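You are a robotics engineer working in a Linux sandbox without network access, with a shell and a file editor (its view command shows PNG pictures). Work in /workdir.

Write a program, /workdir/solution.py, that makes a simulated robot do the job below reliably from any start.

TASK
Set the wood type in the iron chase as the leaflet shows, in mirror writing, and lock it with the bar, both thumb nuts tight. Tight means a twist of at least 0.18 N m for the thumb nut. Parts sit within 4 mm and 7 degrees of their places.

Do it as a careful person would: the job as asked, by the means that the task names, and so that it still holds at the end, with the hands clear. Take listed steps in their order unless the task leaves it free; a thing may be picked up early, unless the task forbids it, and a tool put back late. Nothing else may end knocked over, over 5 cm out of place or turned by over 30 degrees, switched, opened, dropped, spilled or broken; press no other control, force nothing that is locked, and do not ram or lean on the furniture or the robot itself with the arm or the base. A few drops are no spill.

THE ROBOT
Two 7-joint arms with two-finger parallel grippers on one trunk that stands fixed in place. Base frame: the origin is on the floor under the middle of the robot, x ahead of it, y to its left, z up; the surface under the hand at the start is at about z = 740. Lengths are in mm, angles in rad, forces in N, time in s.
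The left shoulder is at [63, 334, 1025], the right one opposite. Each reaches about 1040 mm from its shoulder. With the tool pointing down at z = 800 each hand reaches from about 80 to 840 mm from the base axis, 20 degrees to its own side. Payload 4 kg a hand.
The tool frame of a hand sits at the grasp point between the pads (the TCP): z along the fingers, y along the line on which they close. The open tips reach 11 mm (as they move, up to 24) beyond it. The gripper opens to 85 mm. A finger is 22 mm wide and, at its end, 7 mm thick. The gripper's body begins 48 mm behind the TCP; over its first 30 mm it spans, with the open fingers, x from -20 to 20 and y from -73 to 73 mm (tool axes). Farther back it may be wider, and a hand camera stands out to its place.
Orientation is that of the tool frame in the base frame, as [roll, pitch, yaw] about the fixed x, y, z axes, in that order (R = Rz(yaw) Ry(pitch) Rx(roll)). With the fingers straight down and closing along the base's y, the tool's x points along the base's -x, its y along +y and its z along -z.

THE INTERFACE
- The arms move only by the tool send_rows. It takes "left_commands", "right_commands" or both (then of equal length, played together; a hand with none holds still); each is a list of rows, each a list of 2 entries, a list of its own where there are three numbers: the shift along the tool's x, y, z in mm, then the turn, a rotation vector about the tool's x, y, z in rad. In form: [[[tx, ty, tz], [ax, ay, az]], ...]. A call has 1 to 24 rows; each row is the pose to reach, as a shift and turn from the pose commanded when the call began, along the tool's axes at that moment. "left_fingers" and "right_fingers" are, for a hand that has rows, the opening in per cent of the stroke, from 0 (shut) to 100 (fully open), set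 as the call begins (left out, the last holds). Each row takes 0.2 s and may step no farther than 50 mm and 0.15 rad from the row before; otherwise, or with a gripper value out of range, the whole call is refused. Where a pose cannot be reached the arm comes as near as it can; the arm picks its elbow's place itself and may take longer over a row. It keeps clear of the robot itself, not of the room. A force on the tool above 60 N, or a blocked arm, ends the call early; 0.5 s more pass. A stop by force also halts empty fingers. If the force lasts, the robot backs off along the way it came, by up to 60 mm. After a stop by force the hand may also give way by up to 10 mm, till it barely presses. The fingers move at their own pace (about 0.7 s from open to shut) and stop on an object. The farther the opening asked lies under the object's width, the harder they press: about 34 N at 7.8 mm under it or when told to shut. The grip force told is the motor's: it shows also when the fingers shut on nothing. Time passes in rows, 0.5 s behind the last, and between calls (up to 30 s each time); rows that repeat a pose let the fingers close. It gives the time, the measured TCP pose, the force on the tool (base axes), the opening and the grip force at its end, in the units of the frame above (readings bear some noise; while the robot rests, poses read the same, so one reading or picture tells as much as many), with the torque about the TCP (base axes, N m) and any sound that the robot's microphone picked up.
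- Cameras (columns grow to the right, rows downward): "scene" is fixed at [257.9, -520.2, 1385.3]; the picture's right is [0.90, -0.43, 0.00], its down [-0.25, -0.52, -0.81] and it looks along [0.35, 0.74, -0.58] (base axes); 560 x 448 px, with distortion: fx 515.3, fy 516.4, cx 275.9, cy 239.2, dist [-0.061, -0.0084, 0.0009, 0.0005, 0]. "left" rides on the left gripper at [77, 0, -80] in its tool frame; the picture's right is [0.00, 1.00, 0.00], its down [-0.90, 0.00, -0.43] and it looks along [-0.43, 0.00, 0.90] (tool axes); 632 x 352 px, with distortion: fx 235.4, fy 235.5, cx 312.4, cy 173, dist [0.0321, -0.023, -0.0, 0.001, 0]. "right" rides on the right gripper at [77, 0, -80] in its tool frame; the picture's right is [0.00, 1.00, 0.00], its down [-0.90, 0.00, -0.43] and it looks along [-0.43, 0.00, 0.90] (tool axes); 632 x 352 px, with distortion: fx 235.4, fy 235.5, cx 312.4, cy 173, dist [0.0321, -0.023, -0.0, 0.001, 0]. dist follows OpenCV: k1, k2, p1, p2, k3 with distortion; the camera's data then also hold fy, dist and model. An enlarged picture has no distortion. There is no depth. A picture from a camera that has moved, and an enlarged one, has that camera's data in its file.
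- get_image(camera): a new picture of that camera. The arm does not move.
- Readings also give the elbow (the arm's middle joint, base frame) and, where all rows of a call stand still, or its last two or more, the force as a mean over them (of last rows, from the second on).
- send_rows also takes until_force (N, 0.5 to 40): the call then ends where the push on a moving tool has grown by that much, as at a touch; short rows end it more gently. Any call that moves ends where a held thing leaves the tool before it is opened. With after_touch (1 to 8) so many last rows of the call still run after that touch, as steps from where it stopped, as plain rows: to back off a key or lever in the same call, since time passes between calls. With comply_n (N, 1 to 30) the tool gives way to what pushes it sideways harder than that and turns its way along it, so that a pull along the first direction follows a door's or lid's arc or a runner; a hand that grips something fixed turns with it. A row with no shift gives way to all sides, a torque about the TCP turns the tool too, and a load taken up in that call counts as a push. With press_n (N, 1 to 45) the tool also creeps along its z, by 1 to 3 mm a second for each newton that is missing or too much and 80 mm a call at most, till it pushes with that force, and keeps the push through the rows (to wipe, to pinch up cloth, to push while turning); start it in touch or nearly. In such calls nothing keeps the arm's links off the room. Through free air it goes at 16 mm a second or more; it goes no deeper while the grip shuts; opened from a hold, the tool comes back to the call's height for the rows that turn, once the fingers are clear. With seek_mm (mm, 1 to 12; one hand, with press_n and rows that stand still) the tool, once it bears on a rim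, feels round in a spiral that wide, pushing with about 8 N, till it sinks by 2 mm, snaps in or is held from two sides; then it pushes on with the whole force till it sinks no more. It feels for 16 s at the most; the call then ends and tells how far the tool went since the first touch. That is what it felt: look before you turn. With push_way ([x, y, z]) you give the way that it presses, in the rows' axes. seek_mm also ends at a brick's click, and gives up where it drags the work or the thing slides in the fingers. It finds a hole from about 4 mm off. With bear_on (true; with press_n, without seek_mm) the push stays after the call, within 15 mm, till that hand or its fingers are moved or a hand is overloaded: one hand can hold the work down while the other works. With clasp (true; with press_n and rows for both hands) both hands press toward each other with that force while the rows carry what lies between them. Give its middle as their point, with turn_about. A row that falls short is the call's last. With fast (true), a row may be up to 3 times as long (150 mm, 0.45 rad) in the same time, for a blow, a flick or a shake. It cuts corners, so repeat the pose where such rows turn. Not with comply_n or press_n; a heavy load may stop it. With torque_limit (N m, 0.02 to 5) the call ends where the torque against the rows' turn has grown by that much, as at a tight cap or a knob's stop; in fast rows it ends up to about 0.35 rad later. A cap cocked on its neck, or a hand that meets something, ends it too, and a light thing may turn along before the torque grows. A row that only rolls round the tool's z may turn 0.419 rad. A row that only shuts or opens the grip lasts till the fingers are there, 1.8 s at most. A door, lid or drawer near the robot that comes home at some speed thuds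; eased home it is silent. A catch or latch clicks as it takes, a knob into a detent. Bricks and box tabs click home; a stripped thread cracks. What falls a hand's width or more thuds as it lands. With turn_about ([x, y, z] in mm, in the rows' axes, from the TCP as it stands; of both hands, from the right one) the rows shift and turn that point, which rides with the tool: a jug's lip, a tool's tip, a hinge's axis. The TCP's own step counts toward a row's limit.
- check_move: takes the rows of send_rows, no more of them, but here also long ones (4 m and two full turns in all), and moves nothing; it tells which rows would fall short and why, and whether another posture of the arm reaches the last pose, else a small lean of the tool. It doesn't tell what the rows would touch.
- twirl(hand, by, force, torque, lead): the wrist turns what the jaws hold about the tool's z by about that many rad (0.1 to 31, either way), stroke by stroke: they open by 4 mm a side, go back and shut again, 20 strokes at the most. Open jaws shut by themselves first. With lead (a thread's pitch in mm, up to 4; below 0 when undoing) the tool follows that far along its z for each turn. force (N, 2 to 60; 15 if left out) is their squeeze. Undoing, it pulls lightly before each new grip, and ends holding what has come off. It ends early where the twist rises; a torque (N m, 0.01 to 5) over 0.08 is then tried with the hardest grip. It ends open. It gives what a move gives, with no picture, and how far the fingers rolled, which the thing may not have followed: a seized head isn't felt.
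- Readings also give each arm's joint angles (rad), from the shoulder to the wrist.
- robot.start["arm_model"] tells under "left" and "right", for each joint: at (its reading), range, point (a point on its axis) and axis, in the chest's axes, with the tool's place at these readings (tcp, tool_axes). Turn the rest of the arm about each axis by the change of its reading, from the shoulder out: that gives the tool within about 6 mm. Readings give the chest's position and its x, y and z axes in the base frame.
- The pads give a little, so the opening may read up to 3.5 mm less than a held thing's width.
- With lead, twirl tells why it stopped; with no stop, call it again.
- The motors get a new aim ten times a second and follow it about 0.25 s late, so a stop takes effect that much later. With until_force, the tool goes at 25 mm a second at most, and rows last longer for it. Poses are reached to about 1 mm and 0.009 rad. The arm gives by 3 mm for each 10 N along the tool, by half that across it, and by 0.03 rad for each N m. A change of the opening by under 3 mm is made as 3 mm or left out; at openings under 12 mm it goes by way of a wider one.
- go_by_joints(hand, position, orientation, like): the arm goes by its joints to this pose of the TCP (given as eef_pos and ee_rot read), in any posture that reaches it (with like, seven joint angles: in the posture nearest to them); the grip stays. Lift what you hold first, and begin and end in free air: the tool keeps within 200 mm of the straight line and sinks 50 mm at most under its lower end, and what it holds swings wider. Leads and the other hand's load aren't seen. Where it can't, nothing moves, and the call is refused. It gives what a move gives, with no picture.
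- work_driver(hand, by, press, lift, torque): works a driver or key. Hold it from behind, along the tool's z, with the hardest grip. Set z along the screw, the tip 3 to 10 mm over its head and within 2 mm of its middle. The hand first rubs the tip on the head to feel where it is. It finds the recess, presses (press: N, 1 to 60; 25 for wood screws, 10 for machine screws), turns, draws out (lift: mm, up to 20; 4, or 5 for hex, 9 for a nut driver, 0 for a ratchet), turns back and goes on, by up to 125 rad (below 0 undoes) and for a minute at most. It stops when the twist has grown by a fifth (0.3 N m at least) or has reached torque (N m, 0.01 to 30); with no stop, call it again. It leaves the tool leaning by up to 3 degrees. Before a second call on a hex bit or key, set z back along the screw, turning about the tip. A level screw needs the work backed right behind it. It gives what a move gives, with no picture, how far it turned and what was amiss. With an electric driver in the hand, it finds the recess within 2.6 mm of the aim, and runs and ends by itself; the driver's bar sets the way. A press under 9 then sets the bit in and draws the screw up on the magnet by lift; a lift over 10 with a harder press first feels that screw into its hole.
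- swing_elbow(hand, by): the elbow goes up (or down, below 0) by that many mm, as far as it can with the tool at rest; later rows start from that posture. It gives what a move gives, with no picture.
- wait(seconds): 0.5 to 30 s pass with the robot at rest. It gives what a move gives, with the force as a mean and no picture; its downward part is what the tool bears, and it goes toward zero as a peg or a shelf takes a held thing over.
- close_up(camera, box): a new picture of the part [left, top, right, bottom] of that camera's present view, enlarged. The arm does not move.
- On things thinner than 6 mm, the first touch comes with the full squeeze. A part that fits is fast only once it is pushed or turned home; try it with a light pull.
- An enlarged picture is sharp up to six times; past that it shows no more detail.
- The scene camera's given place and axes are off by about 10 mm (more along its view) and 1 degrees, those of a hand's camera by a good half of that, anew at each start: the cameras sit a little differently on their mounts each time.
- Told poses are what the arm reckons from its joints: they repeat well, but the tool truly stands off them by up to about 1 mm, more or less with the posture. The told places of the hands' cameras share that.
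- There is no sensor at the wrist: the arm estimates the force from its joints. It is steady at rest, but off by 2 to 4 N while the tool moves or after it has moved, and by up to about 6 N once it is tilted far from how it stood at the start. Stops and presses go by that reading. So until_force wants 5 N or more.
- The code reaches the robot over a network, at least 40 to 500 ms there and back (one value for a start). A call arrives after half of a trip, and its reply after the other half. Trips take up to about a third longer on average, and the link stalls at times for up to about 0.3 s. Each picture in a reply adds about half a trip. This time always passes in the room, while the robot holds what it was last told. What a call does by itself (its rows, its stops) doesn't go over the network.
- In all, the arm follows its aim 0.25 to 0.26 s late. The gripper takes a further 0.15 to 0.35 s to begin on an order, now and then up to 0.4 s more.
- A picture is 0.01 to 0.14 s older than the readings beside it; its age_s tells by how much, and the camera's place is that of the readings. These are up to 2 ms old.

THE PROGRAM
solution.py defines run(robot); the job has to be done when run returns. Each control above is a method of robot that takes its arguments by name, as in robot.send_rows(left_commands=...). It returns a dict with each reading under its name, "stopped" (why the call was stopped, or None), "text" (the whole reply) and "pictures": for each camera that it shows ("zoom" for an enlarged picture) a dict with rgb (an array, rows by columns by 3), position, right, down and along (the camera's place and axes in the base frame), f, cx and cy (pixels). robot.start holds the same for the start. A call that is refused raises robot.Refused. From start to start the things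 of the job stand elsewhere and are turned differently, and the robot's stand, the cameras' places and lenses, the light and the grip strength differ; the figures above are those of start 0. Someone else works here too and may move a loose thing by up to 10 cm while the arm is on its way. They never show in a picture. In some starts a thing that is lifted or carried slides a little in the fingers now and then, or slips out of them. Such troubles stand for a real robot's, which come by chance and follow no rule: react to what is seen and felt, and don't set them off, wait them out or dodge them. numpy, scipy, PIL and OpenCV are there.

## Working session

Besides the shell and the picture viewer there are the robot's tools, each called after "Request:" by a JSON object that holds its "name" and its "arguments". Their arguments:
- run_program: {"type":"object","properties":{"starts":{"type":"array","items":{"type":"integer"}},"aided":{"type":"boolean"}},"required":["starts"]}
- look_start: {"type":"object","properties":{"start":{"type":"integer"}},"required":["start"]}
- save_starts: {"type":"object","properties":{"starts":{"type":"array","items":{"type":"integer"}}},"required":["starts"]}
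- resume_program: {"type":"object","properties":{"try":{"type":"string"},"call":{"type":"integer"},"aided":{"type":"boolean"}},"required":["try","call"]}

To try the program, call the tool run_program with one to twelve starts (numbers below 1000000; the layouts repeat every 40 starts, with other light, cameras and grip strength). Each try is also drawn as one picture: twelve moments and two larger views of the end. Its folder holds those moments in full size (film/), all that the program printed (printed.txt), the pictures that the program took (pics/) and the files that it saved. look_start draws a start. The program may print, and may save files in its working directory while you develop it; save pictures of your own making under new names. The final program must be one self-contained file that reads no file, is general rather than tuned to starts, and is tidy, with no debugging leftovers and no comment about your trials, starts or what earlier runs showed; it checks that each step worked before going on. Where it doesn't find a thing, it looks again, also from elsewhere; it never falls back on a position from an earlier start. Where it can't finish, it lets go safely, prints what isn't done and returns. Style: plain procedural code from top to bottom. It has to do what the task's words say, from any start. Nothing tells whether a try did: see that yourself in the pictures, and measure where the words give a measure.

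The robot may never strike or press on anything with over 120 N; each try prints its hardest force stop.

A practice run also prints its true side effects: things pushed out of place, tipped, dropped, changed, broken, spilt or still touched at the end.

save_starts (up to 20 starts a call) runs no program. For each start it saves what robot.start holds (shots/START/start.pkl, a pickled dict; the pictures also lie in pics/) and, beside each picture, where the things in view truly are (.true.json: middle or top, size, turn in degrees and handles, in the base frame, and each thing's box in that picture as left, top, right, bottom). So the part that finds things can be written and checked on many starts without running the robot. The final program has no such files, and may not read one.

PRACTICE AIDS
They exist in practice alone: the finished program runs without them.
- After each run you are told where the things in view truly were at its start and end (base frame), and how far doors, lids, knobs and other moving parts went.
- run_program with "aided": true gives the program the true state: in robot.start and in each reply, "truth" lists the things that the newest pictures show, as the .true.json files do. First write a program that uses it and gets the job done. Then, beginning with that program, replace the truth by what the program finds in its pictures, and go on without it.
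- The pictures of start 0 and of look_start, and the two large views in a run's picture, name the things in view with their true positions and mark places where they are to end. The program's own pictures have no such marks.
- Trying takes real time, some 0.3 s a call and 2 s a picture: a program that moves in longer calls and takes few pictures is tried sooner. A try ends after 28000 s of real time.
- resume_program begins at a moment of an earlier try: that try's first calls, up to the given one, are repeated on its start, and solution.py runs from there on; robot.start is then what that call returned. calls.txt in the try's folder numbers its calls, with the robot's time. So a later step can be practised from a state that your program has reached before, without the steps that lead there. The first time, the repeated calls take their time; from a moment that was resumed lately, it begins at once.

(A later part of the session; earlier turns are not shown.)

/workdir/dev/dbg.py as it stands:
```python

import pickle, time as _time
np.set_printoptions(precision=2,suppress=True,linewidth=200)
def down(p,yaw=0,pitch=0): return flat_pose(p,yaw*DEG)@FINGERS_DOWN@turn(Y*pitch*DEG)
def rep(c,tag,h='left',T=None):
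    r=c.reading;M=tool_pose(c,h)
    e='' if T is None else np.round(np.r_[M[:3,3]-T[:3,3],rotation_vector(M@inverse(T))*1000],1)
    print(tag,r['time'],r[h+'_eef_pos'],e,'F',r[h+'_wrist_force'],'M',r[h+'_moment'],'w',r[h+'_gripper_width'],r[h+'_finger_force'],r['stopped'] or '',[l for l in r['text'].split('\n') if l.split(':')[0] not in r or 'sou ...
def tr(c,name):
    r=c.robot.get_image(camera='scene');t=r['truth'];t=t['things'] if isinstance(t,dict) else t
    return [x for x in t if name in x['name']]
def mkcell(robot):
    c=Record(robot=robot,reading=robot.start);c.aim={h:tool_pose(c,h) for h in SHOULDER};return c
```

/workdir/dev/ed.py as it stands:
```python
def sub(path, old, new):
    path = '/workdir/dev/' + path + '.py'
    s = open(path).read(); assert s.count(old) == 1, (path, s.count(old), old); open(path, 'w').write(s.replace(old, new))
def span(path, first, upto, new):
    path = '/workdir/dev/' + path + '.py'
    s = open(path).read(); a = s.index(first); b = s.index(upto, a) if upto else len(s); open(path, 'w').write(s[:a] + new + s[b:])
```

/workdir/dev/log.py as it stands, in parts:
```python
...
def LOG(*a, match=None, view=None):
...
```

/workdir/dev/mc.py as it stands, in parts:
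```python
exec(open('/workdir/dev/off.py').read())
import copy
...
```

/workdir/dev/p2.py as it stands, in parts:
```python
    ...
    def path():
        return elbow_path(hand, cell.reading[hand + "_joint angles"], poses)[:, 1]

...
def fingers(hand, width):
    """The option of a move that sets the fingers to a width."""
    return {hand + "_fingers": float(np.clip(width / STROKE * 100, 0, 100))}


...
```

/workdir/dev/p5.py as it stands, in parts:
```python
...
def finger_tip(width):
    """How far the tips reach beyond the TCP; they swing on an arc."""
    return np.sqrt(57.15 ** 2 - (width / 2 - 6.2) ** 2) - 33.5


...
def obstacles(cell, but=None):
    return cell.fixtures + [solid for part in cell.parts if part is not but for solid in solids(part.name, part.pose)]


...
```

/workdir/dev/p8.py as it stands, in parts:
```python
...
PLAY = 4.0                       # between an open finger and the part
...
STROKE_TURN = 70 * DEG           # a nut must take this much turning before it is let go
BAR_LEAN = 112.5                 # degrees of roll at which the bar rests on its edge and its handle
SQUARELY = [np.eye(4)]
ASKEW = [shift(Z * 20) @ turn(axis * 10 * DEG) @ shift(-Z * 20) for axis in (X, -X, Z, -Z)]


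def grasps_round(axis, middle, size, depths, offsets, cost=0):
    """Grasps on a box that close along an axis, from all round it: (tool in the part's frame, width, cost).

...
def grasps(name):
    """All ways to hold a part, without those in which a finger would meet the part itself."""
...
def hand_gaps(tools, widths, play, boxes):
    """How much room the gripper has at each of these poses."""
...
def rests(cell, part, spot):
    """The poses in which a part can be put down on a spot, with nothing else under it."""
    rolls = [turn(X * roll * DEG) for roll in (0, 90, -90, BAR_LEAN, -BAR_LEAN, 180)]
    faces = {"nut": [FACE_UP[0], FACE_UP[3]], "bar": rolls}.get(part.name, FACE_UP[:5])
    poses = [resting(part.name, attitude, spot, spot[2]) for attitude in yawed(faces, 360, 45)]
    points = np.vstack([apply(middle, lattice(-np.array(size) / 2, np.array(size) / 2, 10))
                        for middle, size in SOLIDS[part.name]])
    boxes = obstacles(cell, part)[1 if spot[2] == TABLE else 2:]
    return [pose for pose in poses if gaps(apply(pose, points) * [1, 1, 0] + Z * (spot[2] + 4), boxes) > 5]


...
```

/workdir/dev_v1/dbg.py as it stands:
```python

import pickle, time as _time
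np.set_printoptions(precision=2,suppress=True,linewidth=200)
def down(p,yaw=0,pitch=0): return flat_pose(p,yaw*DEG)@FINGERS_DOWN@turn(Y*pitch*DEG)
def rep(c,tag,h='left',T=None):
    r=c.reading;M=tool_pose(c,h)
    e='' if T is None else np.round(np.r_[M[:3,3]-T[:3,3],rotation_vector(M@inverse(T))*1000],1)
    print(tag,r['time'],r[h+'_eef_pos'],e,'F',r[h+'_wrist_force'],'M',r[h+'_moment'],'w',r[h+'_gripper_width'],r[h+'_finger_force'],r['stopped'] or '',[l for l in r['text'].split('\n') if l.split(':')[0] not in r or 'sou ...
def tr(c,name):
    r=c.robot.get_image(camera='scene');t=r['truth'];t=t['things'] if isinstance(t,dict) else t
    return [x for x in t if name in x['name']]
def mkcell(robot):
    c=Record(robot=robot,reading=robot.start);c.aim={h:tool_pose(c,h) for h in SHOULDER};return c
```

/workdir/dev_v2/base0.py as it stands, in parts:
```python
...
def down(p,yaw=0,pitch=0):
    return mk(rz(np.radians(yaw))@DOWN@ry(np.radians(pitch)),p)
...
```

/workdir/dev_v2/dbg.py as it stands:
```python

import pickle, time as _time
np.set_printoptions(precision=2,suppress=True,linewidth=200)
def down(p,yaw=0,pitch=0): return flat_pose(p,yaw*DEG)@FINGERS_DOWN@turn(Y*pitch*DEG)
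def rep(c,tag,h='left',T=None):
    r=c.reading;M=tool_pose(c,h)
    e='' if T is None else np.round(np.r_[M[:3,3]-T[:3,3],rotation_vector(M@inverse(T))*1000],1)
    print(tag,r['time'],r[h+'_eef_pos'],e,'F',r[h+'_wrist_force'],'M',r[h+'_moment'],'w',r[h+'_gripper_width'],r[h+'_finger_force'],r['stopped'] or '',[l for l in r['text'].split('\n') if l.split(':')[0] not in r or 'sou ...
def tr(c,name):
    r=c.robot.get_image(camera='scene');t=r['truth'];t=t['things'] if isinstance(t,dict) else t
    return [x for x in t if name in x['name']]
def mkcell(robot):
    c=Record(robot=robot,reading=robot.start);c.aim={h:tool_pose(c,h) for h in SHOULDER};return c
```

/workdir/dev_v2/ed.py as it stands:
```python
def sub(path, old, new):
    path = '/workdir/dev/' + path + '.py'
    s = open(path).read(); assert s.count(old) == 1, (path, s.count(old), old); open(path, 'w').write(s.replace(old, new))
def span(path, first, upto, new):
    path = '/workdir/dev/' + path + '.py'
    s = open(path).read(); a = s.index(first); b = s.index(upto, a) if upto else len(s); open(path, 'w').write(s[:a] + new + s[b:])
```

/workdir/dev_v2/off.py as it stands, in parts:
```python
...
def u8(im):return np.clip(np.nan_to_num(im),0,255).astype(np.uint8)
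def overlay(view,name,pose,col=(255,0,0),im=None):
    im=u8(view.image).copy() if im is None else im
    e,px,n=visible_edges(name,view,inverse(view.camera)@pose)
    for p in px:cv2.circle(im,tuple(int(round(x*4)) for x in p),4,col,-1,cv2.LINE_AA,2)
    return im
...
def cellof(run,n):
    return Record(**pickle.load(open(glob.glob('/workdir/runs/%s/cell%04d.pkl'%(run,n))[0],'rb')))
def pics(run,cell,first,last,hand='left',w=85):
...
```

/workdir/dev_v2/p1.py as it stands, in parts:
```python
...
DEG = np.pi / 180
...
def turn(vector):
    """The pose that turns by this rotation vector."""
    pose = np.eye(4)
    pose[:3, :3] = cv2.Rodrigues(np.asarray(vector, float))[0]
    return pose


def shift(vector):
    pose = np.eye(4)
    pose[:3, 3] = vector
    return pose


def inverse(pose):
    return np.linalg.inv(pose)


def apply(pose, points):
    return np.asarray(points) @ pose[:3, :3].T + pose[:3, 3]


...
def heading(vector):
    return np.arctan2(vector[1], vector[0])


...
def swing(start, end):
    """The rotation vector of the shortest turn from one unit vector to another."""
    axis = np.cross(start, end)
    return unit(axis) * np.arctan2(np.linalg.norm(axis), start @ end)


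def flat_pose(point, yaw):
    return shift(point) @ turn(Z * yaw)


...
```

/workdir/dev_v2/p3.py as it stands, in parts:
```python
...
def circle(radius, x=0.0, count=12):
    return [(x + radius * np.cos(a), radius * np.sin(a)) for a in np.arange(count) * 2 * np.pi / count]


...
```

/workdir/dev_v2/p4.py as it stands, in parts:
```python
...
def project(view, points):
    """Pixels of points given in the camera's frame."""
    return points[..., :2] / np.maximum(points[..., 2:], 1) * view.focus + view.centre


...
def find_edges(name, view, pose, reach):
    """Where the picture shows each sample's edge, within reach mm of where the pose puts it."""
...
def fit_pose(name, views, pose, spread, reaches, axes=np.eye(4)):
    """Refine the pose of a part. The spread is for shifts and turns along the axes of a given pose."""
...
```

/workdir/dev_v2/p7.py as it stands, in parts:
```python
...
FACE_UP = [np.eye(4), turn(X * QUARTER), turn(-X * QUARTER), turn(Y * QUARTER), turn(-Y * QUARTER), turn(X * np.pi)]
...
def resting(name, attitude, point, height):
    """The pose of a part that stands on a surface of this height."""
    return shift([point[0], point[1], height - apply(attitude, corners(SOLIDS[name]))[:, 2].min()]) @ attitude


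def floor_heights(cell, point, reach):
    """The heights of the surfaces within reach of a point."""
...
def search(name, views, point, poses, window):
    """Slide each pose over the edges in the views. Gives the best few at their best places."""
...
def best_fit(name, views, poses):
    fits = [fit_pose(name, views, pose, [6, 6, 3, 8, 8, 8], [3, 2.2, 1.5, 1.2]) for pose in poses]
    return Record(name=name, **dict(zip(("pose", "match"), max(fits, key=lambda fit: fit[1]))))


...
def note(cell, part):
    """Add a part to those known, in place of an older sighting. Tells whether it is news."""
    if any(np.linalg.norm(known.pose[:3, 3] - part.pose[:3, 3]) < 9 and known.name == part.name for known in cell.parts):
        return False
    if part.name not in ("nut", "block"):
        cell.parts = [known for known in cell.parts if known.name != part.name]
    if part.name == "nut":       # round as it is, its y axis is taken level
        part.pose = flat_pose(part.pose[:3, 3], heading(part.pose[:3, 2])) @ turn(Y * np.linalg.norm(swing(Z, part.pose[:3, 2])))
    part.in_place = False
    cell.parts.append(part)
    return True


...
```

```bash
cd /workdir && python3 - <<'EOF'
import sys; sys.path.insert(0,'/workdir/dev')
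from ed import *
sub('p7','''        part.pose = flat_pose(part.pose[:3, 3], heading(part.pose[:3, 2])) @ turn(Y * np.linalg.norm(swing(Z, part.pose[:3, 2])))
''','''        axis = part.pose[:3, 2]
        part.pose = flat_pose(part.pose[:3, 3], heading(axis)) @ turn(Y * np.arctan2(np.hypot(*axis[:2]), axis[2]))
''')
EOF
export OMP_NUM_THREADS=1; (timeout 500 python3 dev/mc.py 030_start42 376 nut 40 1 180,178,176 > /tmp/a.txt &  timeout 500 python3 dev/mc.py 030_start42 217 K 60 3 0,180,90,-90 > /tmp/b.txt; wait); grep -c OK /tmp/a.txt /tmp/b.txt; grep BAD /tmp/a.txt /tmp/b.txt; head -12 /tmp/a.txt
```

```text
/tmp/a.txt:2
/tmp/b.txt:37
/tmp/a.txt:BAD 178.0 342 [436. 352. 748.] [] 10s
/tmp/a.txt:BAD 178.0 152 [751.  66. 757.] [] 9s
/tmp/a.txt:BAD 180.0 109 [579. -80. 757.] [] 10s
/tmp/a.txt:BAD 176.0 94 [715.  -2. 776.] [] 9s
/tmp/a.txt:BAD 180.0 224 [727. 174. 757.] [] 9s
/tmp/a.txt:BAD 178.0 190 [ 581. -118.  757.] [] 8s
/tmp/a.txt:BAD 178.0 184 [716. -73. 757.] [] 9s
/tmp/a.txt:BAD 178.0 246 [732. -49. 757.] [] 8s
/tmp/a.txt:BAD 178.0 29 [763. 305. 748.] [] 7s
/tmp/a.txt:BAD 180.0 170 [ 496. -147.  757.] [] 8s
/tmp/a.txt:BAD 180.0 301 [500. -37. 757.] [] 9s
/tmp/a.txt:BAD 176.0 290 [813. -71. 749.] [] 5s
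/tmp/a.txt:BAD 178.0 152 [ 641. -138.  757.] [] 10s
/tmp/a.txt:BAD 176.0 331 [750. 318. 749.] [] 9s
/tmp/a.txt:BAD 180.0 277 [467. 290. 748.] [] 9s
/tmp/a.txt:BAD 180.0 297 [446.  48. 748.] [] 9s
/tmp/a.txt:BAD 180.0 64 [ 552. -148.  757.] [] 8s
/tmp/a.txt:BAD 176.0 152 [419. 185. 749.] [] 9s
/tmp/a.txt:BAD 180.0 235 [568. 309. 748.] [] 8s
/tmp/a.txt:BAD 176.0 292 [527. 137. 758.] [] 7s
/tmp/a.txt:BAD 176.0 88 [ 488. -112.  758.] [] 7s
/tmp/a.txt:BAD 176.0 275 [691. -83. 758.] [] 8s
/tmp/a.txt:BAD 180.0 239 [580. 160. 757.] [] 8s
/tmp/a.txt:BAD 178.0 262 [538.  87. 757.] [] 8s
/tmp/a.txt:BAD 176.0 215 [792. 215. 749.] [] 9s
/tmp/a.txt:BAD 176.0 28 [595. -38. 758.] [] 9s
/tmp/a.txt:BAD 176.0 283 [506. 256. 758.] [] 9s
/tmp/a.txt:BAD 178.0 45 [707. -51. 757.] [] 8s
/tmp/a.txt:BAD 176.0 83 [757.  56. 758.] [] 8s
/tmp/a.txt:BAD 178.0 339 [463. 373. 748.] [] 7s
/tmp/a.txt:BAD 178.0 6 [597. 364. 748.] [] 7s
/tmp/a.txt:BAD 178.0 159 [466. 329. 748.] [] 8s
/tmp/a.txt:BAD 178.0 10 [576.  46. 775.] [] 8s
/tmp/a.txt:BAD 180.0 218 [766. 237. 757.] [] 8s
/tmp/a.txt:BAD 180.0 282 [ 486. -111.  757.] [] 8s
/tmp/a.txt:BAD 180.0 194 [726. 129. 775.] [] 8s
/tmp/a.txt:BAD 180.0 343 [441. 119. 748.] [] 9s
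/tmp/a.txt:BAD 176.0 99 [ 432. -127.  749.] [] 10s
/tmp/b.txt:BAD -90.0 238 [798. -41. 750.] [] 0s
BAD 178.0 342 [436. 352. 748.] [] 10s
BAD 178.0 152 [751.  66. 757.] [] 9s
BAD 180.0 109 [579. -80. 757.] [] 10s
BAD 176.0 94 [715.  -2. 776.] [] 9s
BAD 180.0 224 [727. 174. 757.] [] 9s
BAD 178.0 190 [ 581. -118.  757.] [] 8s
BAD 178.0 184 [716. -73. 757.] [] 9s
BAD 178.0 246 [732. -49. 757.] [] 8s
BAD 178.0 29 [763. 305. 748.] [] 7s
BAD 180.0 170 [ 496. -147.  757.] [] 8s
BAD 180.0 301 [500. -37. 757.] [] 9s
BAD 176.0 290 [813. -71. 749.] [] 5s
```

```bash
cd /workdir && export OMP_NUM_THREADS=1 && cat > /tmp/t.py <<'EOF'
exec(open('/workdir/dev/off.py').read())
cell=cellof('030_start42',376)
nut=[p for p in cell.parts if p.name=='nut'][0]
w=grasps('nut')
idx=np.flatnonzero(w.widths>20)
def room(pose):
    boxes=obstacles(cell,nut)
    tools=pose@w.tools[idx]
    return hand_gaps(tools,w.widths[idx],PLAY,boxes), np.degrees(np.arccos(np.clip(-tools[:,2,2],-1,1)))
up=resting('nut',turn(Y*np.pi),[420,-60],740);edge=resting('nut',FACE_UP[3],[420,-60],740)
print(up[:3,3],edge[:3,3])
A=room(up);B=room(edge)
for k,i in enumerate(idx):
    if k%2==0 and 25<A[1][k]<56: print((w.tools[i]@shift(Z*finger_tip(25.6)))[:3,3].round(1),'%.1f'%w.costs[i],'| up %.1f %d'%(A[0][k],A[1][k]),'| edge %.1f %d'%(B[0][k],B[1][k]))
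print(finger_tip(25.6),finger_tip(33.6))
EOF
python3 /tmp/t.py
```

```text
[420. -60. 748.] [420.  -60.  752.1]
[0.5 0.  3.9] 2.0 | up -1.4 29 | edge -21.9 60
[1.5 0.  5.6] 1.5 | up -3.1 29 | edge -22.9 60
[2.5 0.  7.3] 1.3 | up -4.8 29 | edge -23.9 60
[0.6 0.  3.8] 2.0 | up -2.8 39 | edge 3.0 50
[1.9 0.  5.3] 1.5 | up -4.4 39 | edge 1.7 50
[3.2 0.  6.8] 1.3 | up -5.9 39 | edge 0.5 50
[0.8 0.  3.6] 2.0 | up -4.1 49 | edge 4.3 40
[2.3 0.  4.9] 1.6 | up -5.4 49 | edge 2.7 40
[3.8 0.  6.2] 1.3 | up -6.6 49 | edge 1.2 40
[-0.8  0.   3.6] 2.0 | up -4.1 50 | edge -92.9 140
[-2.3  0.   4.9] 1.6 | up -5.4 50 | edge -93.0 140
[-3.8  0.   6.2] 1.3 | up -6.6 50 | edge -94.5 140
[-0.6  0.   3.8] 2.0 | up -2.8 40 | edge -98.7 130
[-1.9  0.   5.3] 1.5 | up -4.4 40 | edge -97.4 130
[-3.2  0.   6.8] 1.3 | up -5.9 40 | edge -96.4 130
[-0.5  0.   3.9] 2.0 | up -1.4 30 | edge -99.0 120
[-1.5  0.   5.6] 1.5 | up -3.1 30 | edge -98.0 120
[-2.5  0.   7.3] 1.3 | up -4.8 30 | edge -97.0 120
[-6.8  0.   9.2] 4.6 | up -6.7 29 | edge -14.6 60
[8.8 0.  0.2] 5.1 | up 2.3 29 | edge -30.2 60
[-5.6  0.  10.3] 4.6 | up -9.4 39 | edge 9.3 50
[ 8.2  0.  -1.3] 5.1 | up 2.2 39 | edge -4.5 50
[-4.3  0.  11.2] 4.6 | up -11.6 49 | edge 9.3 40
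[ 7.3  0.  -2.6] 5.1 | up 2.2 49 | edge -2.3 40
[-7.3  0.  -2.6] 5.1 | up 2.2 50 | edge -98.0 140
[ 4.3  0.  11.2] 4.6 | up -11.6 50 | edge -97.9 140
[-8.2  0.  -1.3] 5.1 | up 2.2 40 | edge -98.6 130
[ 5.6  0.  10.3] 4.6 | up -9.4 40 | edge -95.2 130
[-8.8  0.   0.2] 5.1 | up 2.3 30 | edge -97.9 120
[6.8 0.  9.2] 4.6 | up -6.7 30 | edge -97.3 120
23.267618410498777 22.658369812522153
```

```bash
cd /workdir && python3 - <<'EOF'
import sys; sys.path.insert(0,'/workdir/dev')
from ed import *
sub('p8','''    rolls = [turn(X * roll * DEG) for roll in (0, 90, -90, BAR_LEAN, -BAR_LEAN, 180)]
    faces = {"nut": [FACE_UP[0], FACE_UP[3]], "bar": rolls}.get(part.name, FACE_UP[:5])
''','''    faces = LIES.get(part.name, FACE_UP[:5])
''')
sub('p8','''BAR_LEAN = 112.5                 # degrees of roll at which the bar rests on its edge and its handle
''','')
sub('p8','''for axis in (X, -X, Z, -Z)]
''','''for axis in (X, -X, Z, -Z)]
# How a nut and the bar may be put down. The odd angles are steps on the way back from upside down.
LIES = {"nut": [turn(Y * angle * DEG) for angle in (0, 90, 105)],
        "bar": [turn(X * angle * DEG) for angle in (0, 90, -90, 112.5, -112.5, 180)]}
''')
EOF
cat > dev/x_drop.py <<'EOF'


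_RNG = np.random.default_rng(int(_os.getcwd().split('start')[-1]) + DROP_SEED)
_ARMED = [False]; _DROPS = {}
_follow = follow
def follow(cell, hand, poses, **options):
    if not _ARMED[0]:
        return _follow(cell, hand, poses, **options)
    _ARMED[0] = False
    k = int(_RNG.integers(0, max(1, len(poses) - 3)))
    stopped = _follow(cell, hand, poses[:k], **options)
    stopped = stopped or _follow(cell, hand, poses[k:k + 4], **fingers(hand, 85))
    LOG('EVENT test drop at', cell.reading[hand + '_eef_pos'])
    return 'the held thing left the tool'
_carry = carry
def carry(cell, job, pose):
    kind = job.name if job.name in ('nut', 'bar') else 'block'
    if _DROPS.get(kind, 0) < DROP_MOST[kind] and _RNG.random() < DROP_CHANCE[kind] and job.final:
        _DROPS[kind] = _DROPS.get(kind, 0) + 1
        _ARMED[0] = True
    return _carry(cell, job, pose)
EOF
cat > dev/x_cfg.py <<'EOF'

DROP_SEED = 0
DROP_MOST = dict(block=3, bar=1, nut=3)
DROP_CHANCE = dict(block=0.25, bar=1, nut=0.7)
EOF
export OMP_NUM_THREADS=1; timeout 200 python3 dev/mc.py 030_start42 376 nut 20 1 180,178,176; sh dev/build.sh dev/x_cfg.py dev/x_drop.py; cat dev/build.sh
```

```text
OK  178.0 342 [436. 352. 748.] ['l48>24/105', 'l4>10/90', 'r50>40/0'] 10s
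OK  178.0 152 [751.  66. 757.] ['l49>24/105', 'l4>10/90', 'r50>40/0'] 10s
OK  180.0 109 [579. -80. 757.] ['l49>24/105', 'l4>10/90', 'r50>40/0'] 10s
OK  176.0 94 [715.  -2. 776.] ['l53>24/105', 'l4>10/90', 'r50>40/0'] 10s
BAD 180.0 224 [727. 174. 757.] [] 10s
OK  178.0 190 [ 581. -118.  757.] ['l51>24/105', 'l4>10/90', 'r50>40/0'] 9s
OK  178.0 184 [716. -73. 757.] ['l48>24/105', 'l4>10/90', 'r50>40/0'] 7s
OK  178.0 246 [732. -49. 757.] ['l51>24/105', 'l4>10/90', 'r50>40/0'] 8s
OK  178.0 29 [763. 305. 748.] ['l51>24/105', 'l4>10/90', 'r50>40/0'] 8s
OK  180.0 170 [ 496. -147.  757.] ['r50>24/105', 'l4>10/90', 'r50>40/0'] 9s
OK  180.0 301 [500. -37. 757.] ['l50>24/105', 'l4>10/90', 'r50>40/0'] 10s
OK  176.0 290 [813. -71. 749.] ['l46>24/105', 'l4>10/90', 'r50>40/0'] 10s
OK  178.0 152 [ 641. -138.  757.] ['l49>24/105', 'l4>10/90', 'r50>40/0'] 10s
OK  176.0 331 [750. 318. 749.] ['r52>24/105', 'l4>10/90', 'r50>40/0'] 10s
OK  180.0 277 [467. 290. 748.] ['l50>24/105', 'l4>10/90', 'r50>40/0'] 10s
OK  180.0 297 [446.  48. 748.] ['l50>24/105', 'l4>10/90', 'r50>40/0'] 10s
OK  180.0 64 [ 552. -148.  757.] ['r50>24/105', 'l4>10/90', 'r50>40/0'] 7s
OK  176.0 152 [419. 185. 749.] ['l15>54/105', 'l4>10/90', 'r50>40/0'] 6s
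OK  180.0 235 [568. 309. 748.] ['l49>24/105', 'l4>10/90', 'r50>40/0'] 6s
OK  176.0 292 [527. 137. 758.] ['l15>54/105', 'l4>10/90', 'r50>40/0'] 5s
cd /workdir; cat dev/p[0-9].py dev/log.py "$@" > solution.py; python3 -c "import solution"; rm -rf __pycache__Traceback (most recent call last):
  File "<string>", line 1, in <module>
    import solution
  File "/workdir/solution.py", line 1802, in <module>
    _RNG = np.random.default_rng(int(_os.getcwd().split('start')[-1]) + DROP_SEED)
                                 ~~~^^^^^^^^^^^^^^^^^^^^^^^^^^^^^^^^^
ValueError: invalid literal for int() with base 10: '/workdir'
```

```bash
cd /workdir && sed -i 's/for angle in (0, 90, 105)\]/for angle in (0, 90, 105, 180)]/' dev/p8.py && sed -i "s/int(_os.getcwd().split('start')\[-1\])/int('0' + _os.getcwd().partition('start')[2])/" dev/x_drop.py && sh dev/build.sh dev/x_cfg.py dev/x_drop.py
```

```text
(no output)
```

Request:
{"name": "run_program", "arguments": {"starts": [40,43,45,46,47,48]}}

```text
start 40: the program ran to its end; ended at 965 s after 534 calls; force stops 0; side effects: none; picture: runs/034_start40/film.png
truly, at the start (base frame, mm): iron chase middle [633.0, 72.0, 763.0], turned -90.0 degrees; letter t block middle [430.0, 110.0, 752.0], turned 60.0 degrees; letter h block middle [591.0, -76.0, 761.0], turned -85.0 degrees; letter a block middle [523.0, 356.0, 752.0], turned 87.0 degrees; letter n block middle [588.0, 190.0, 761.0], turned 111.0 degrees; letter k block middle [742.0, 109.0, 761.0], turned -8.0 degrees; red leaf block middle [490.0, 223.0, 761.0], turned 112.0 degrees; letter y block middle [477.0, -70.0, 761.0], turned 42.0 degrees; letter o block middle [594.0, 249.0, 761.0], turned -170.0 degrees; letter u block middle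 [676.0, 373.0, 752.0], turned 27.0 degrees; green leaf block middle [409.0, 43.0, 752.0], turned -41.0 degrees; locking bar middle [505.0, 73.0, 763.0], turned 0.0 degrees; thumb nut middle [763.0, 50.0, 757.0], turned -36.0 degrees; thumb nut middle [635.0, -89.0, 757.0], turned -97.0 degrees; blue project board middle [623.0, 72.0, 744.0], turned -90.0 degrees; yellow leaf blotter middle [527.0, -263.0, 763.0], turned -90.0 degrees
truly, at the end (base frame, mm): iron chase middle [633.0, 72.0, 763.0], turned -90.0 degrees; letter t block middle [657.0, 14.0, 769.0], turned -90.0 degrees; letter h block middle [657.0, 35.0, 769.0], turned -90.0 degrees; letter a block middle [657.0, 58.0, 769.0], turned -90.0 degrees; letter n block middle [657.0, 81.0, 769.0], turned 90.0 degrees; letter k block middle [657.0, 103.0, 769.0], turned -90.0 degrees; red leaf block middle [609.0, 16.0, 769.0], turned -90.0 degrees; letter y block middle [609.0, 38.0, 769.0], turned -90.0 degrees; letter o block middle [609.0, 60.0, 769.0], turned -90.0 degrees; letter u block middle [609.0, 80.0, 769.0], turned -90.0 degrees; green leaf block middle [609.0, 102.0, 769.0], turned -90.0 degrees; locking bar middle [568.0, 101.0, 781.0], turned -41.0 degrees; thumb nut middle [763.0, 49.0, 757.0], turned -36.0 degrees; thumb nut middle [635.0, -89.0, 757.0], turned -97.0 degrees; wing nut middle [530.0, -392.0, 758.0], turned 0.0 degrees; yellow leaf blotter middle [527.0, -263.0, 763.0], turned -90.0 degrees
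Not finished: a part cannot be found: bar. Not set: bar. Nuts tight: 0 of 2.

start 43: the program ran to its end; ended at 1685 s after 878 calls; force stops 0; side effects: none; picture: runs/034_start43/film.png
truly, at the start (base frame, mm): iron chase middle [635.0, 60.0, 763.0], turned -90.0 degrees; letter t block middle [459.0, 106.0, 752.0], turned 26.0 degrees; letter h block middle [431.0, -96.0, 752.0], turned 165.0 degrees; letter a block middle [676.0, 296.0, 756.0], turned -139.0 degrees; letter n block middle [770.0, 92.0, 761.0], turned 146.0 degrees; letter k block middle [572.0, 318.0, 752.0], turned -180.0 degrees; red leaf block middle [671.0, -59.0, 761.0], turned -10.0 degrees; letter y block middle [793.0, -18.0, 752.0], turned -83.0 degrees; letter o block middle [742.0, 242.0, 761.0], turned -47.0 degrees; letter u block middle [501.0, 322.0, 752.0], turned -107.0 degrees; green leaf block middle [761.0, 29.0, 761.0], turned -159.0 degrees; locking bar middle [433.0, 159.0, 754.0], turned 89.0 degrees; thumb nut middle [495.0, -92.0, 757.0], turned 13.0 degrees; thumb nut middle [405.0, 71.0, 748.0], turned 116.0 degrees; yellow leaf blotter middle [527.0, -263.0, 763.0], turned -90.0 degrees; press lid middle [625.0, -263.0, 767.0], turned -90.0 degrees
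truly, at the end (base frame, mm): iron chase middle [633.0, 60.0, 763.0], turned -90.0 degrees; letter t block middle [658.0, 2.0, 769.0], turned -90.0 degrees; letter h block middle [658.0, 23.0, 769.0], turned -90.0 degrees; letter a block middle [658.0, 46.0, 769.0], turned -90.0 degrees; letter n block middle [658.0, 69.0, 769.0], turned 90.0 degrees; letter k block middle [658.0, 91.0, 769.0], turned -90.0 degrees; red leaf block middle [609.0, 4.0, 769.0], turned -90.0 degrees; letter y block middle [609.0, 26.0, 769.0], turned -90.0 degrees; letter o block middle [610.0, 48.0, 769.0], turned 90.0 degrees; letter u block middle [610.0, 68.0, 769.0], turned -90.0 degrees; green leaf block middle [609.0, 90.0, 769.0], turned -90.0 degrees; locking bar middle [634.0, 115.0, 772.0], turned 90.0 degrees; thumb nut middle [565.0, 115.0, 780.0], turned 12.0 degrees; thumb nut middle [701.0, 116.0, 780.0], turned 141.0 degrees; wing nut middle [530.0, -392.0, 758.0], turned 0.0 degrees; yellow leaf blotter middle [527.0, -263.0, 763.0], turned -90.0 degrees
The type is set and locked, both thumb nuts tight.

start 45: the program ran to its end; ended at 1570 s after 813 calls; force stops 0; side effects: none; picture: runs/034_start45/film.png
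truly, at the start (base frame, mm): iron chase middle [635.0, 60.0, 763.0], turned -90.0 degrees; letter t block middle [373.0, 41.0, 752.0], turned -137.0 degrees; letter h block middle [615.0, -119.0, 761.0], turned 72.0 degrees; letter a block middle [757.0, 236.0, 761.0], turned -35.0 degrees; letter n block middle [548.0, -63.0, 761.0], turned 135.0 degrees; letter k block middle [573.0, 349.0, 752.0], turned -96.0 degrees; red leaf block middle [773.0, 120.0, 761.0], turned -4.0 degrees; letter y block middle [505.0, -120.0, 761.0], turned 165.0 degrees; letter o block middle [676.0, -112.0, 761.0], turned 179.0 degrees; letter u block middle [584.0, 313.0, 753.0], turned -178.0 degrees; green leaf block middle [790.0, -81.0, 752.0], turned -94.0 degrees; locking bar middle [497.0, 33.0, 763.0], turned 178.0 degrees; thumb nut middle [410.0, 141.0, 748.0], turned -138.0 degrees; thumb nut middle [434.0, 248.0, 748.0], turned -20.0 degrees; yellow leaf blotter middle [527.0, -263.0, 763.0], turned -90.0 degrees; press lid middle [625.0, -263.0, 767.0], turned -90.0 degrees
truly, at the end (base frame, mm): iron chase middle [635.0, 59.0, 763.0], turned -90.0 degrees; letter t block middle [659.0, 1.0, 769.0], turned -90.0 degrees; letter h block middle [659.0, 22.0, 769.0], turned 90.0 degrees; letter a block middle [659.0, 45.0, 769.0], turned -90.0 degrees; letter n block middle [659.0, 68.0, 769.0], turned 90.0 degrees; letter k block middle [659.0, 90.0, 769.0], turned -90.0 degrees; red leaf block middle [611.0, 2.0, 769.0], turned -90.0 degrees; letter y block middle [611.0, 25.0, 769.0], turned -90.0 degrees; letter o block middle [611.0, 46.0, 769.0], turned 90.0 degrees; letter u block middle [611.0, 67.0, 769.0], turned -90.0 degrees; green leaf block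 middle [611.0, 89.0, 769.0], turned -90.0 degrees; locking bar middle [636.0, 114.0, 772.0], turned -90.0 degrees; thumb nut middle [703.0, 114.0, 780.0], turned 123.0 degrees; thumb nut middle [567.0, 114.0, 780.0], turned -33.0 degrees; wing nut middle [530.0, -392.0, 758.0], turned 0.0 degrees; yellow leaf blotter middle [527.0, -263.0, 763.0], turned -90.0 degrees
The type is set and locked, both thumb nuts tight.

start 46: the program ran to its end; ended at 1013 s after 680 calls; force stops 0; side effects: none; picture: runs/034_start46/film.png
truly, at the start (base frame, mm): iron chase middle [635.0, 60.0, 763.0], turned -90.0 degrees; letter t block middle [725.0, 174.0, 761.0], turned 16.0 degrees; letter h block middle [640.0, -110.0, 761.0], turned -111.0 degrees; letter a block middle [520.0, 140.0, 761.0], turned -107.0 degrees; letter n block middle [750.0, -139.0, 761.0], turned 177.0 degrees; letter k block middle [665.0, 366.0, 752.0], turned -165.0 degrees; red leaf block middle [535.0, 367.0, 752.0], turned 78.0 degrees; letter y block middle [503.0, -135.0, 761.0], turned 58.0 degrees; letter o block middle [418.0, 27.0, 752.0], turned -151.0 degrees; letter u block middle [555.0, 296.0, 756.0], turned -158.0 degrees; green leaf block middle [486.0, -31.0, 761.0], turned 110.0 degrees; locking bar middle [800.0, 179.0, 752.0], turned 179.0 degrees; thumb nut middle [466.0, 102.0, 749.0], turned -174.0 degrees; thumb nut middle [451.0, 152.0, 748.0], turned 4.0 degrees; blue project board middle [625.0, 60.0, 744.0], turned -90.0 degrees; yellow leaf blotter middle [527.0, -263.0, 763.0], turned -90.0 degrees
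truly, at the end (base frame, mm): iron chase middle [635.0, 60.0, 763.0], turned -90.0 degrees; letter t block middle [659.0, 2.0, 769.0], turned -90.0 degrees; letter h block middle [659.0, 23.0, 769.0], turned -90.0 degrees; letter a block middle [659.0, 46.0, 769.0], turned -90.0 degrees; letter n block middle [659.0, 70.0, 769.0], turned 90.0 degrees; letter k block middle [659.0, 92.0, 769.0], turned -90.0 degrees; red leaf block middle [611.0, 4.0, 769.0], turned -90.0 degrees; letter y block middle [611.0, 27.0, 769.0], turned -90.0 degrees; letter o block middle [611.0, 48.0, 769.0], turned 90.0 degrees; letter u block middle [611.0, 68.0, 769.0], turned -90.0 degrees; green leaf block middle [611.0, 91.0, 769.0], turned -90.0 degrees; locking bar middle [419.0, -6.0, 752.0], turned -135.0 degrees; thumb nut middle [466.0, 102.0, 749.0], turned -174.0 degrees; thumb nut middle [451.0, 152.0, 748.0], turned 4.0 degrees; wing nut middle [530.0, -392.0, 758.0], turned 0.0 degrees; yellow leaf blotter middle [527.0, -263.0, 763.0], turned -90.0 degrees
Not finished: a part cannot be found: bar. Not set: bar. Nuts tight: 0 of 2.

start 47: the program ran to its end; ended at 1529 s after 944 calls; force stops 0; side effects: none; picture: runs/034_start47/film.png
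truly, at the start (base frame, mm): iron chase middle [635.0, 60.0, 763.0], turned -90.0 degrees; letter t block middle [516.0, 269.0, 761.0], turned -13.0 degrees; letter h block middle [416.0, 87.0, 752.0], turned 146.0 degrees; letter a block middle [443.0, -57.0, 752.0], turned -37.0 degrees; letter n block middle [493.0, -62.0, 761.0], turned 117.0 degrees; letter k block middle [736.0, 196.0, 761.0], turned -23.0 degrees; red leaf block middle [619.0, 318.0, 752.0], turned 117.0 degrees; letter y block middle [785.0, -50.0, 757.0], turned 62.0 degrees; letter o block middle [585.0, 228.0, 761.0], turned -59.0 degrees; letter u block middle [434.0, 222.0, 752.0], turned -40.0 degrees; green leaf block middle [768.0, 84.0, 761.0], turned -70.0 degrees; locking bar middle [507.0, 60.0, 763.0], turned 0.0 degrees; thumb nut middle [405.0, 143.0, 748.0], turned -98.0 degrees; thumb nut middle [355.0, -22.0, 748.0], turned -160.0 degrees; yellow leaf blotter middle [527.0, -263.0, 763.0], turned -90.0 degrees; press lid middle [625.0, -263.0, 767.0], turned -90.0 degrees
truly, at the end (base frame, mm): iron chase middle [635.0, 60.0, 763.0], turned -90.0 degrees; letter t block middle [659.0, 2.0, 769.0], turned -90.0 degrees; letter h block middle [659.0, 23.0, 769.0], turned 90.0 degrees; letter a block middle [659.0, 46.0, 769.0], turned -90.0 degrees; letter n block middle [660.0, 69.0, 769.0], turned -90.0 degrees; letter k block middle [660.0, 91.0, 769.0], turned -90.0 degrees; red leaf block middle [612.0, 3.0, 769.0], turned -90.0 degrees; letter y block middle [612.0, 26.0, 769.0], turned -90.0 degrees; letter o block middle [611.0, 47.0, 769.0], turned 90.0 degrees; letter u block middle [611.0, 68.0, 769.0], turned -90.0 degrees; green leaf block middle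 [611.0, 90.0, 769.0], turned -90.0 degrees; locking bar middle [422.0, 284.0, 752.0], turned 180.0 degrees; thumb nut middle [405.0, 143.0, 748.0], turned -98.0 degrees; thumb nut middle [355.0, -22.0, 748.0], turned -160.0 degrees; wing nut middle [530.0, -392.0, 758.0], turned 0.0 degrees; yellow leaf blotter middle [527.0, -263.0, 763.0], turned -90.0 degrees
Not finished: a part would not go to its place: bar. Not set: bar. Nuts tight: 0 of 2.

start 48: the program ran to its end; ended at 2294 s after 1142 calls; force stops 0; side effects: none; picture: runs/034_start48/film.png
truly, at the start (base frame, mm): iron chase middle [635.0, 60.0, 763.0], turned -90.0 degrees; letter t block middle [632.0, -70.0, 761.0], turned -75.0 degrees; letter h block middle [432.0, -82.0, 752.0], turned -148.0 degrees; letter a block middle [417.0, 288.0, 752.0], turned 154.0 degrees; letter n block middle [675.0, -134.0, 761.0], turned -107.0 degrees; letter k block middle [777.0, 344.0, 752.0], turned -76.0 degrees; red leaf block middle [743.0, 293.0, 757.0], turned -133.0 degrees; letter y block middle [447.0, 57.0, 751.0], turned 114.0 degrees; letter o block middle [731.0, -62.0, 761.0], turned 32.0 degrees; letter u block middle [793.0, 26.0, 752.0], turned 1.0 degrees; green leaf block middle [802.0, -37.0, 753.0], turned -109.0 degrees; locking bar middle [636.0, 288.0, 760.0], turned -38.0 degrees; thumb nut middle [766.0, 203.0, 757.0], turned 178.0 degrees; thumb nut middle [518.0, -105.0, 757.0], turned 176.0 degrees; yellow leaf blotter middle [527.0, -263.0, 763.0], turned -90.0 degrees; press lid middle [625.0, -263.0, 767.0], turned -90.0 degrees
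truly, at the end (base frame, mm): iron chase middle [636.0, 61.0, 763.0], turned -90.0 degrees; letter t block middle [660.0, 3.0, 769.0], turned -90.0 degrees; letter h block middle [660.0, 24.0, 769.0], turned -90.0 degrees; letter a block middle [660.0, 47.0, 769.0], turned -90.0 degrees; letter n block middle [660.0, 70.0, 769.0], turned -90.0 degrees; letter k block middle [660.0, 93.0, 769.0], turned -90.0 degrees; red leaf block middle [612.0, 5.0, 769.0], turned -90.0 degrees; letter y block middle [612.0, 27.0, 769.0], turned -90.0 degrees; letter o block middle [612.0, 49.0, 769.0], turned -90.0 degrees; letter u block middle [612.0, 69.0, 769.0], turned -90.0 degrees; green leaf block middle [612.0, 91.0, 769.0], turned -90.0 degrees; locking bar middle [637.0, 116.0, 772.0], turned 89.0 degrees; thumb nut middle [568.0, 117.0, 780.0], turned -19.0 degrees; thumb nut middle [704.0, 116.0, 780.0], turned 77.0 degrees; wing nut middle [530.0, -392.0, 758.0], turned 0.0 degrees; yellow leaf blotter middle [527.0, -263.0, 763.0], turned -90.0 degrees
The type is set and locked, both thumb nuts tight.
```

```bash
cd /workdir && for s in 40 46 47; do echo "=== $s"; sed -n '/== set_part bar/,$p' runs/034_start$s/log.txt | cut -c1-130 | head -32; done
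```

```text
=== 40
853 == set_part bar call 468  
853 plan bar bar [503.89  72.2  760.84] ('left', True, 3.2, 42.0, 0)  
856 pick bar left [ 0.4  -0.1   0.16] m0.68 #63
870 EVENT test drop at [599.2, 117.4, 849.6]  
899 surveying 497  
929 surveying 515  
958 surveying 533  
=== 46
803 == set_part bar call 533  
803 plan bar bar [796.79 179.01 752.3 ] ('left', False, 26.3, 42.0, 20)  
809 pick bar left [ 0.1  -0.97  0.01] m0.53 #60
823 grip bar [-3.83 -0.04 -0.27] [ -0.16 -18.56   0.27] m0.63 #61
841 inspect_bar 0.32  
871 surveying 575  
880 inspect_bar 0.31  
909 surveying 601  
917 inspect_bar 0.31  
926 inspect_bar 0.17  
937 note ('nut', array([450.6, 150.9, 748.3]), 3, 0.7) True  
945 identify 629 [434. -24. 750.] None  
953 note ('nut', array([465.7, 101.4, 749.8]), 12, 0.66) True  
974 surveying 653  
982 inspect_bar 0.31  
991 inspect_bar 0.21  
1002 note ('nut', array([465.7, 101.3, 749.9]), 12, 0.78) True  
1010 note ('nut', array([450.4, 150.8, 748.3]), 1, 0.76) True  
=== 47
717 == set_part bar call 459  
717 plan bar bar [506.81  60.01 760.72] ('left', True, 3.2, 42.0, 0)  
723 pick bar left [ 0.79 -0.09  0.06] m0.64 #60
734 EVENT test drop at [557.0, 84.6, 849.8]  
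759 surveying 489  
770 inspect_bar 0.39  
770 note ('bar', array([513.6,  79.4, 761.6]), 115, 0.39) True  
770 plan bar bar [513.63  79.38 761.64] ('left', False, 26.5, 42.0, 20)  
778 pick bar left [ 0.43 -0.57 -0.11] m0.43 #61
791 grip bar [-0.59  0.    0.16] [ 0.02 -1.72  0.28] m0.44 #62
814 inspect_bar 0.46  
814 note ('bar', array([425. , 284. , 751.2]), 90, 0.46) True  
814 plan bar bar [425.   283.97 751.25] ('right', False, 18.4, 42.0, 40)  
825 EVENT ow 17 (row 17: the arm would meet the other arm; short by 10.0 mm and 0.017 rad)  
825 EVENT refused go_by_joints it found no way there; nothing moved  
825 pick bar right [-0.16 -0.02  0.04] m0.39 #63
850 surveying 542  
865 inspect_bar 0.51  
865 note ('bar', array([424.9, 284.4, 751.4]), 90, 0.51) True  
865 plan bar bar [424.85 284.4  751.41] ('right', False, 18.8, 42.0, 40)  
878 EVENT ow 5 (row 5: the arm would meet the other arm; short by 10.0 mm and 0.052 rad)  
878 EVENT refused go_by_joints it found no way there; nothing moved  
878 pick bar right [ 1.38 -0.05  0.25] m0.48 #64
906 surveying 575  
920 inspect_bar 0.49  
920 note ('bar', array([424.7, 284.2, 751.4]), 90, 0.49) True  
920 plan bar bar [424.67 284.24 751.38] ('right', False, 19.0, 42.0, 40)  
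930 EVENT ow 17 (row 17: the arm would meet the other arm; short by 9.0 mm and 0.017 rad)  
930 EVENT refused go_by_joints it found no way there; nothing moved  
930 pick bar right [0.33 0.03 0.06] m0.37 #65
952 surveying 606  
965 inspect_bar 0.49  
```

```bash
cd /workdir && export OMP_NUM_THREADS=1 && cat > /tmp/t.py <<'EOF'
exec(open('/workdir/dev/off.py').read())
cell=cellof('034_start46',533)
vs=pics('034_start46',cell,576,584)
print([v.call for v in vs])
cell.parts=[p for p in cell.parts if p.name!='bar']
point=np.array([419,-6,758.]);along=45*DEG
attitudes = [turn(Z * (along + yaw * DEG)) @ turn(Y * pitch * DEG) @ turn(X * roll * DEG) for yaw, pitch, roll
             in product(range(-9, 10, 3), range(-12, 13, 4), (0, 25, -25, 65, -65, 90, -90, 115, -115, 180))]
poses = [resting("bar", attitude, point, height) for height in floor_heights(cell, point, 80) for attitude in attitudes]
c=search("bar", vs, point, poses, 25)
for p in c:
    q,m=fit_pose('bar',vs,p,[6, 6, 3, 8, 8, 8], [3, 2.2, 1.5, 1.2]);print(q[:3,3].round(1),np.degrees(np.arccos(q[2,2])).round(),m)
b=best_fit('bar',vs,c)
Image.fromarray(np.vstack([np.hstack([u8(v.image),overlay(v,'bar',b.pose)]) for v in vs])).save('/tmp/o.png')
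EOF
python3 /tmp/t.py
```

```text
[577, 579, 581, 584]
[428.   14.7 768. ] 114.0 0.04553877393973431
[419.5   2.1 770. ] 114.0 0.055211509580295776
[429.7  13.7 763.7] 114.0 0.05834796046816222
[438.5 -17.5 764.3] 29.0 0.05728978673355385
[439.2 -17.3 758.9] 28.0 0.050356692030183746
```

View /tmp/o.png

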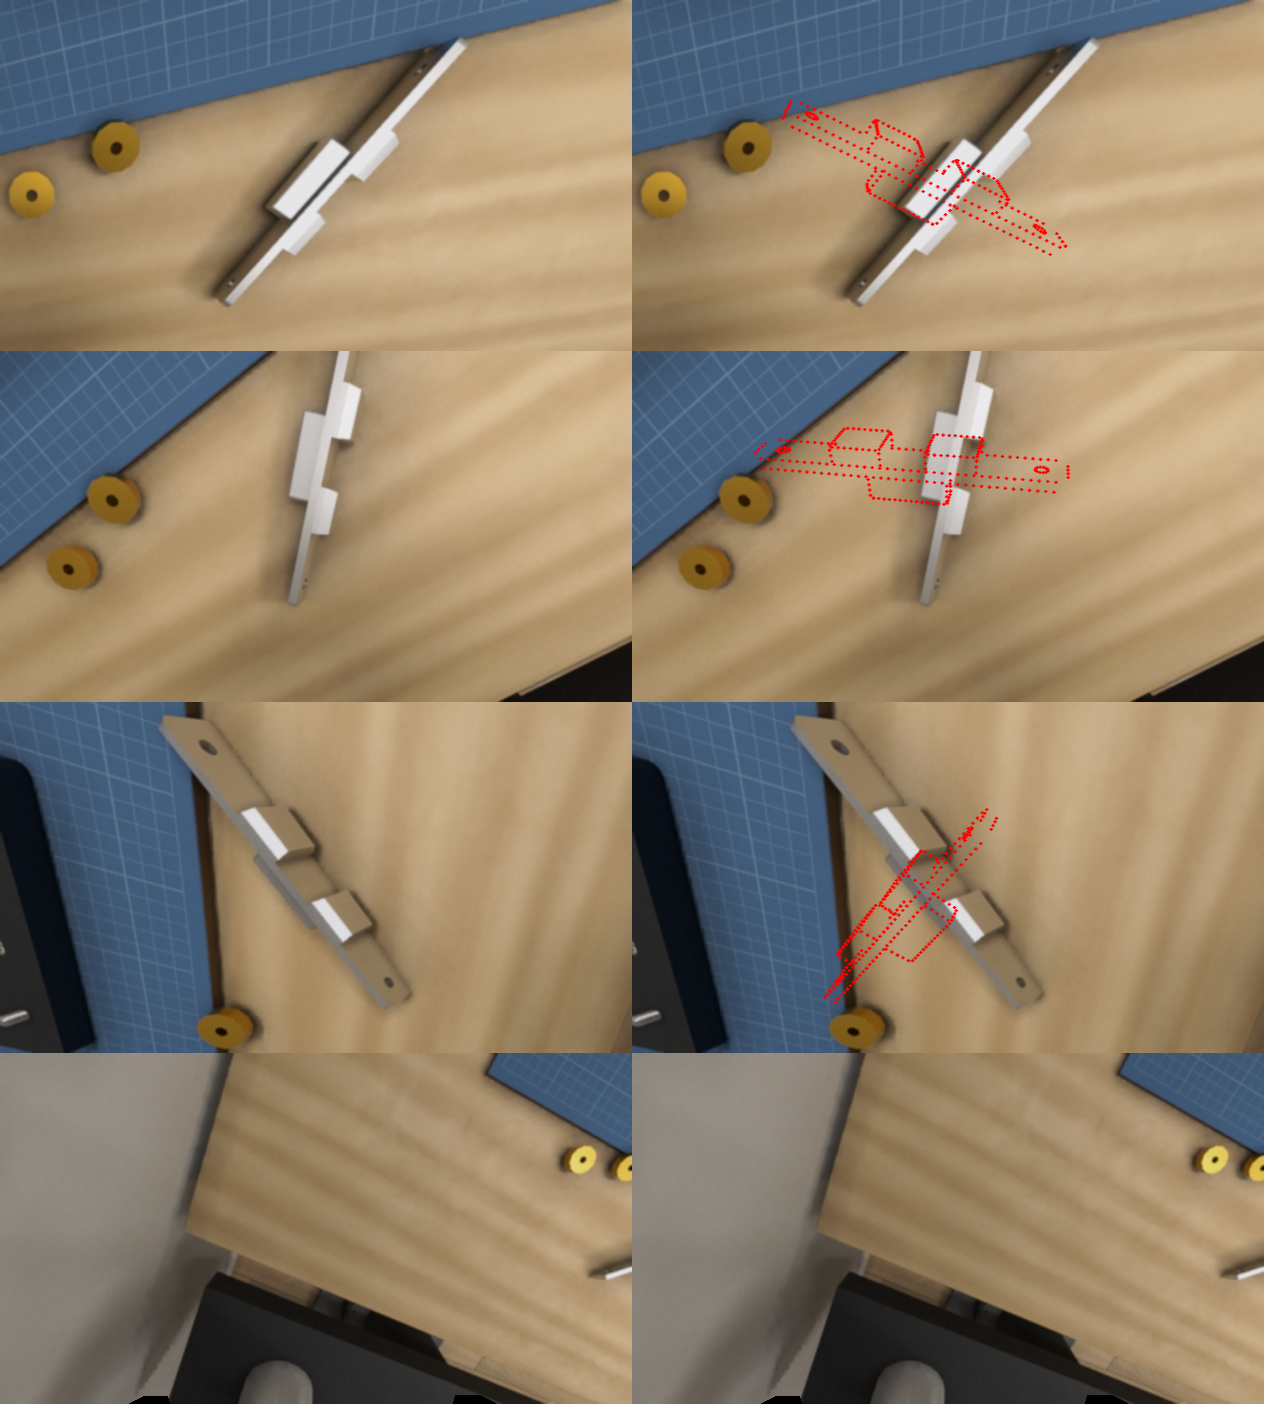

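```bash
cd /workdir && export OMP_NUM_THREADS=1 && sed -i 's/along=45\*DEG/along=-45*DEG/; s/576,584/576,582/' /tmp/t.py && cat >> /tmp/t.py <<'EOF'
ims=[]
for v in vs:
    pc=inverse(v.camera)@b.pose;s=find_edges('bar',v,pc,1.2)
    px=project(v,apply(pc,s.points));c=px.mean(axis=0);x0,y0=int(np.clip(c[0]-165,0,632-330)),int(np.clip(c[1]-165,0,351-330))
    im=cv2.resize(u8(v.image)[y0:y0+330,x0:x0+330],None,fx=2,fy=2,interpolation=cv2.INTER_CUBIC)
    for p,w,o in zip(px,s.weight,s.offset):
        col=(0,255,0) if w>.5 and abs(o)<.4 else (255,0,0) if w>.5 else (0,0,255)
        cv2.circle(im,tuple(np.int32((p-[x0,y0])*2+.5)),1,col,-1)
    print(len(px),s.weight.mean(),np.mean(s.weight*np.exp(-(s.offset/.45)**2)))
    ims.append(im)
Image.fromarray(np.hstack(ims)).save('/tmp/o.png')
EOF
python3 /tmp/t.py
```

```text
[577, 579, 581]
[417.3  -7.2 752.5] 96.0 0.3134289272449937
[415.9  -9.  752.9] 109.0 0.2656231764857284
[417.3  -7.1 752. ] 92.0 0.255122884849065
[417.   -8.6 751.2] 92.0 0.1799867482895153
[417.4  -8.  752.9] 113.0 0.19402654759176202
234 0.799202 0.3336424100597856
172 0.6212122 0.35003263937546086
244 0.46767303 0.27308091847253513
```

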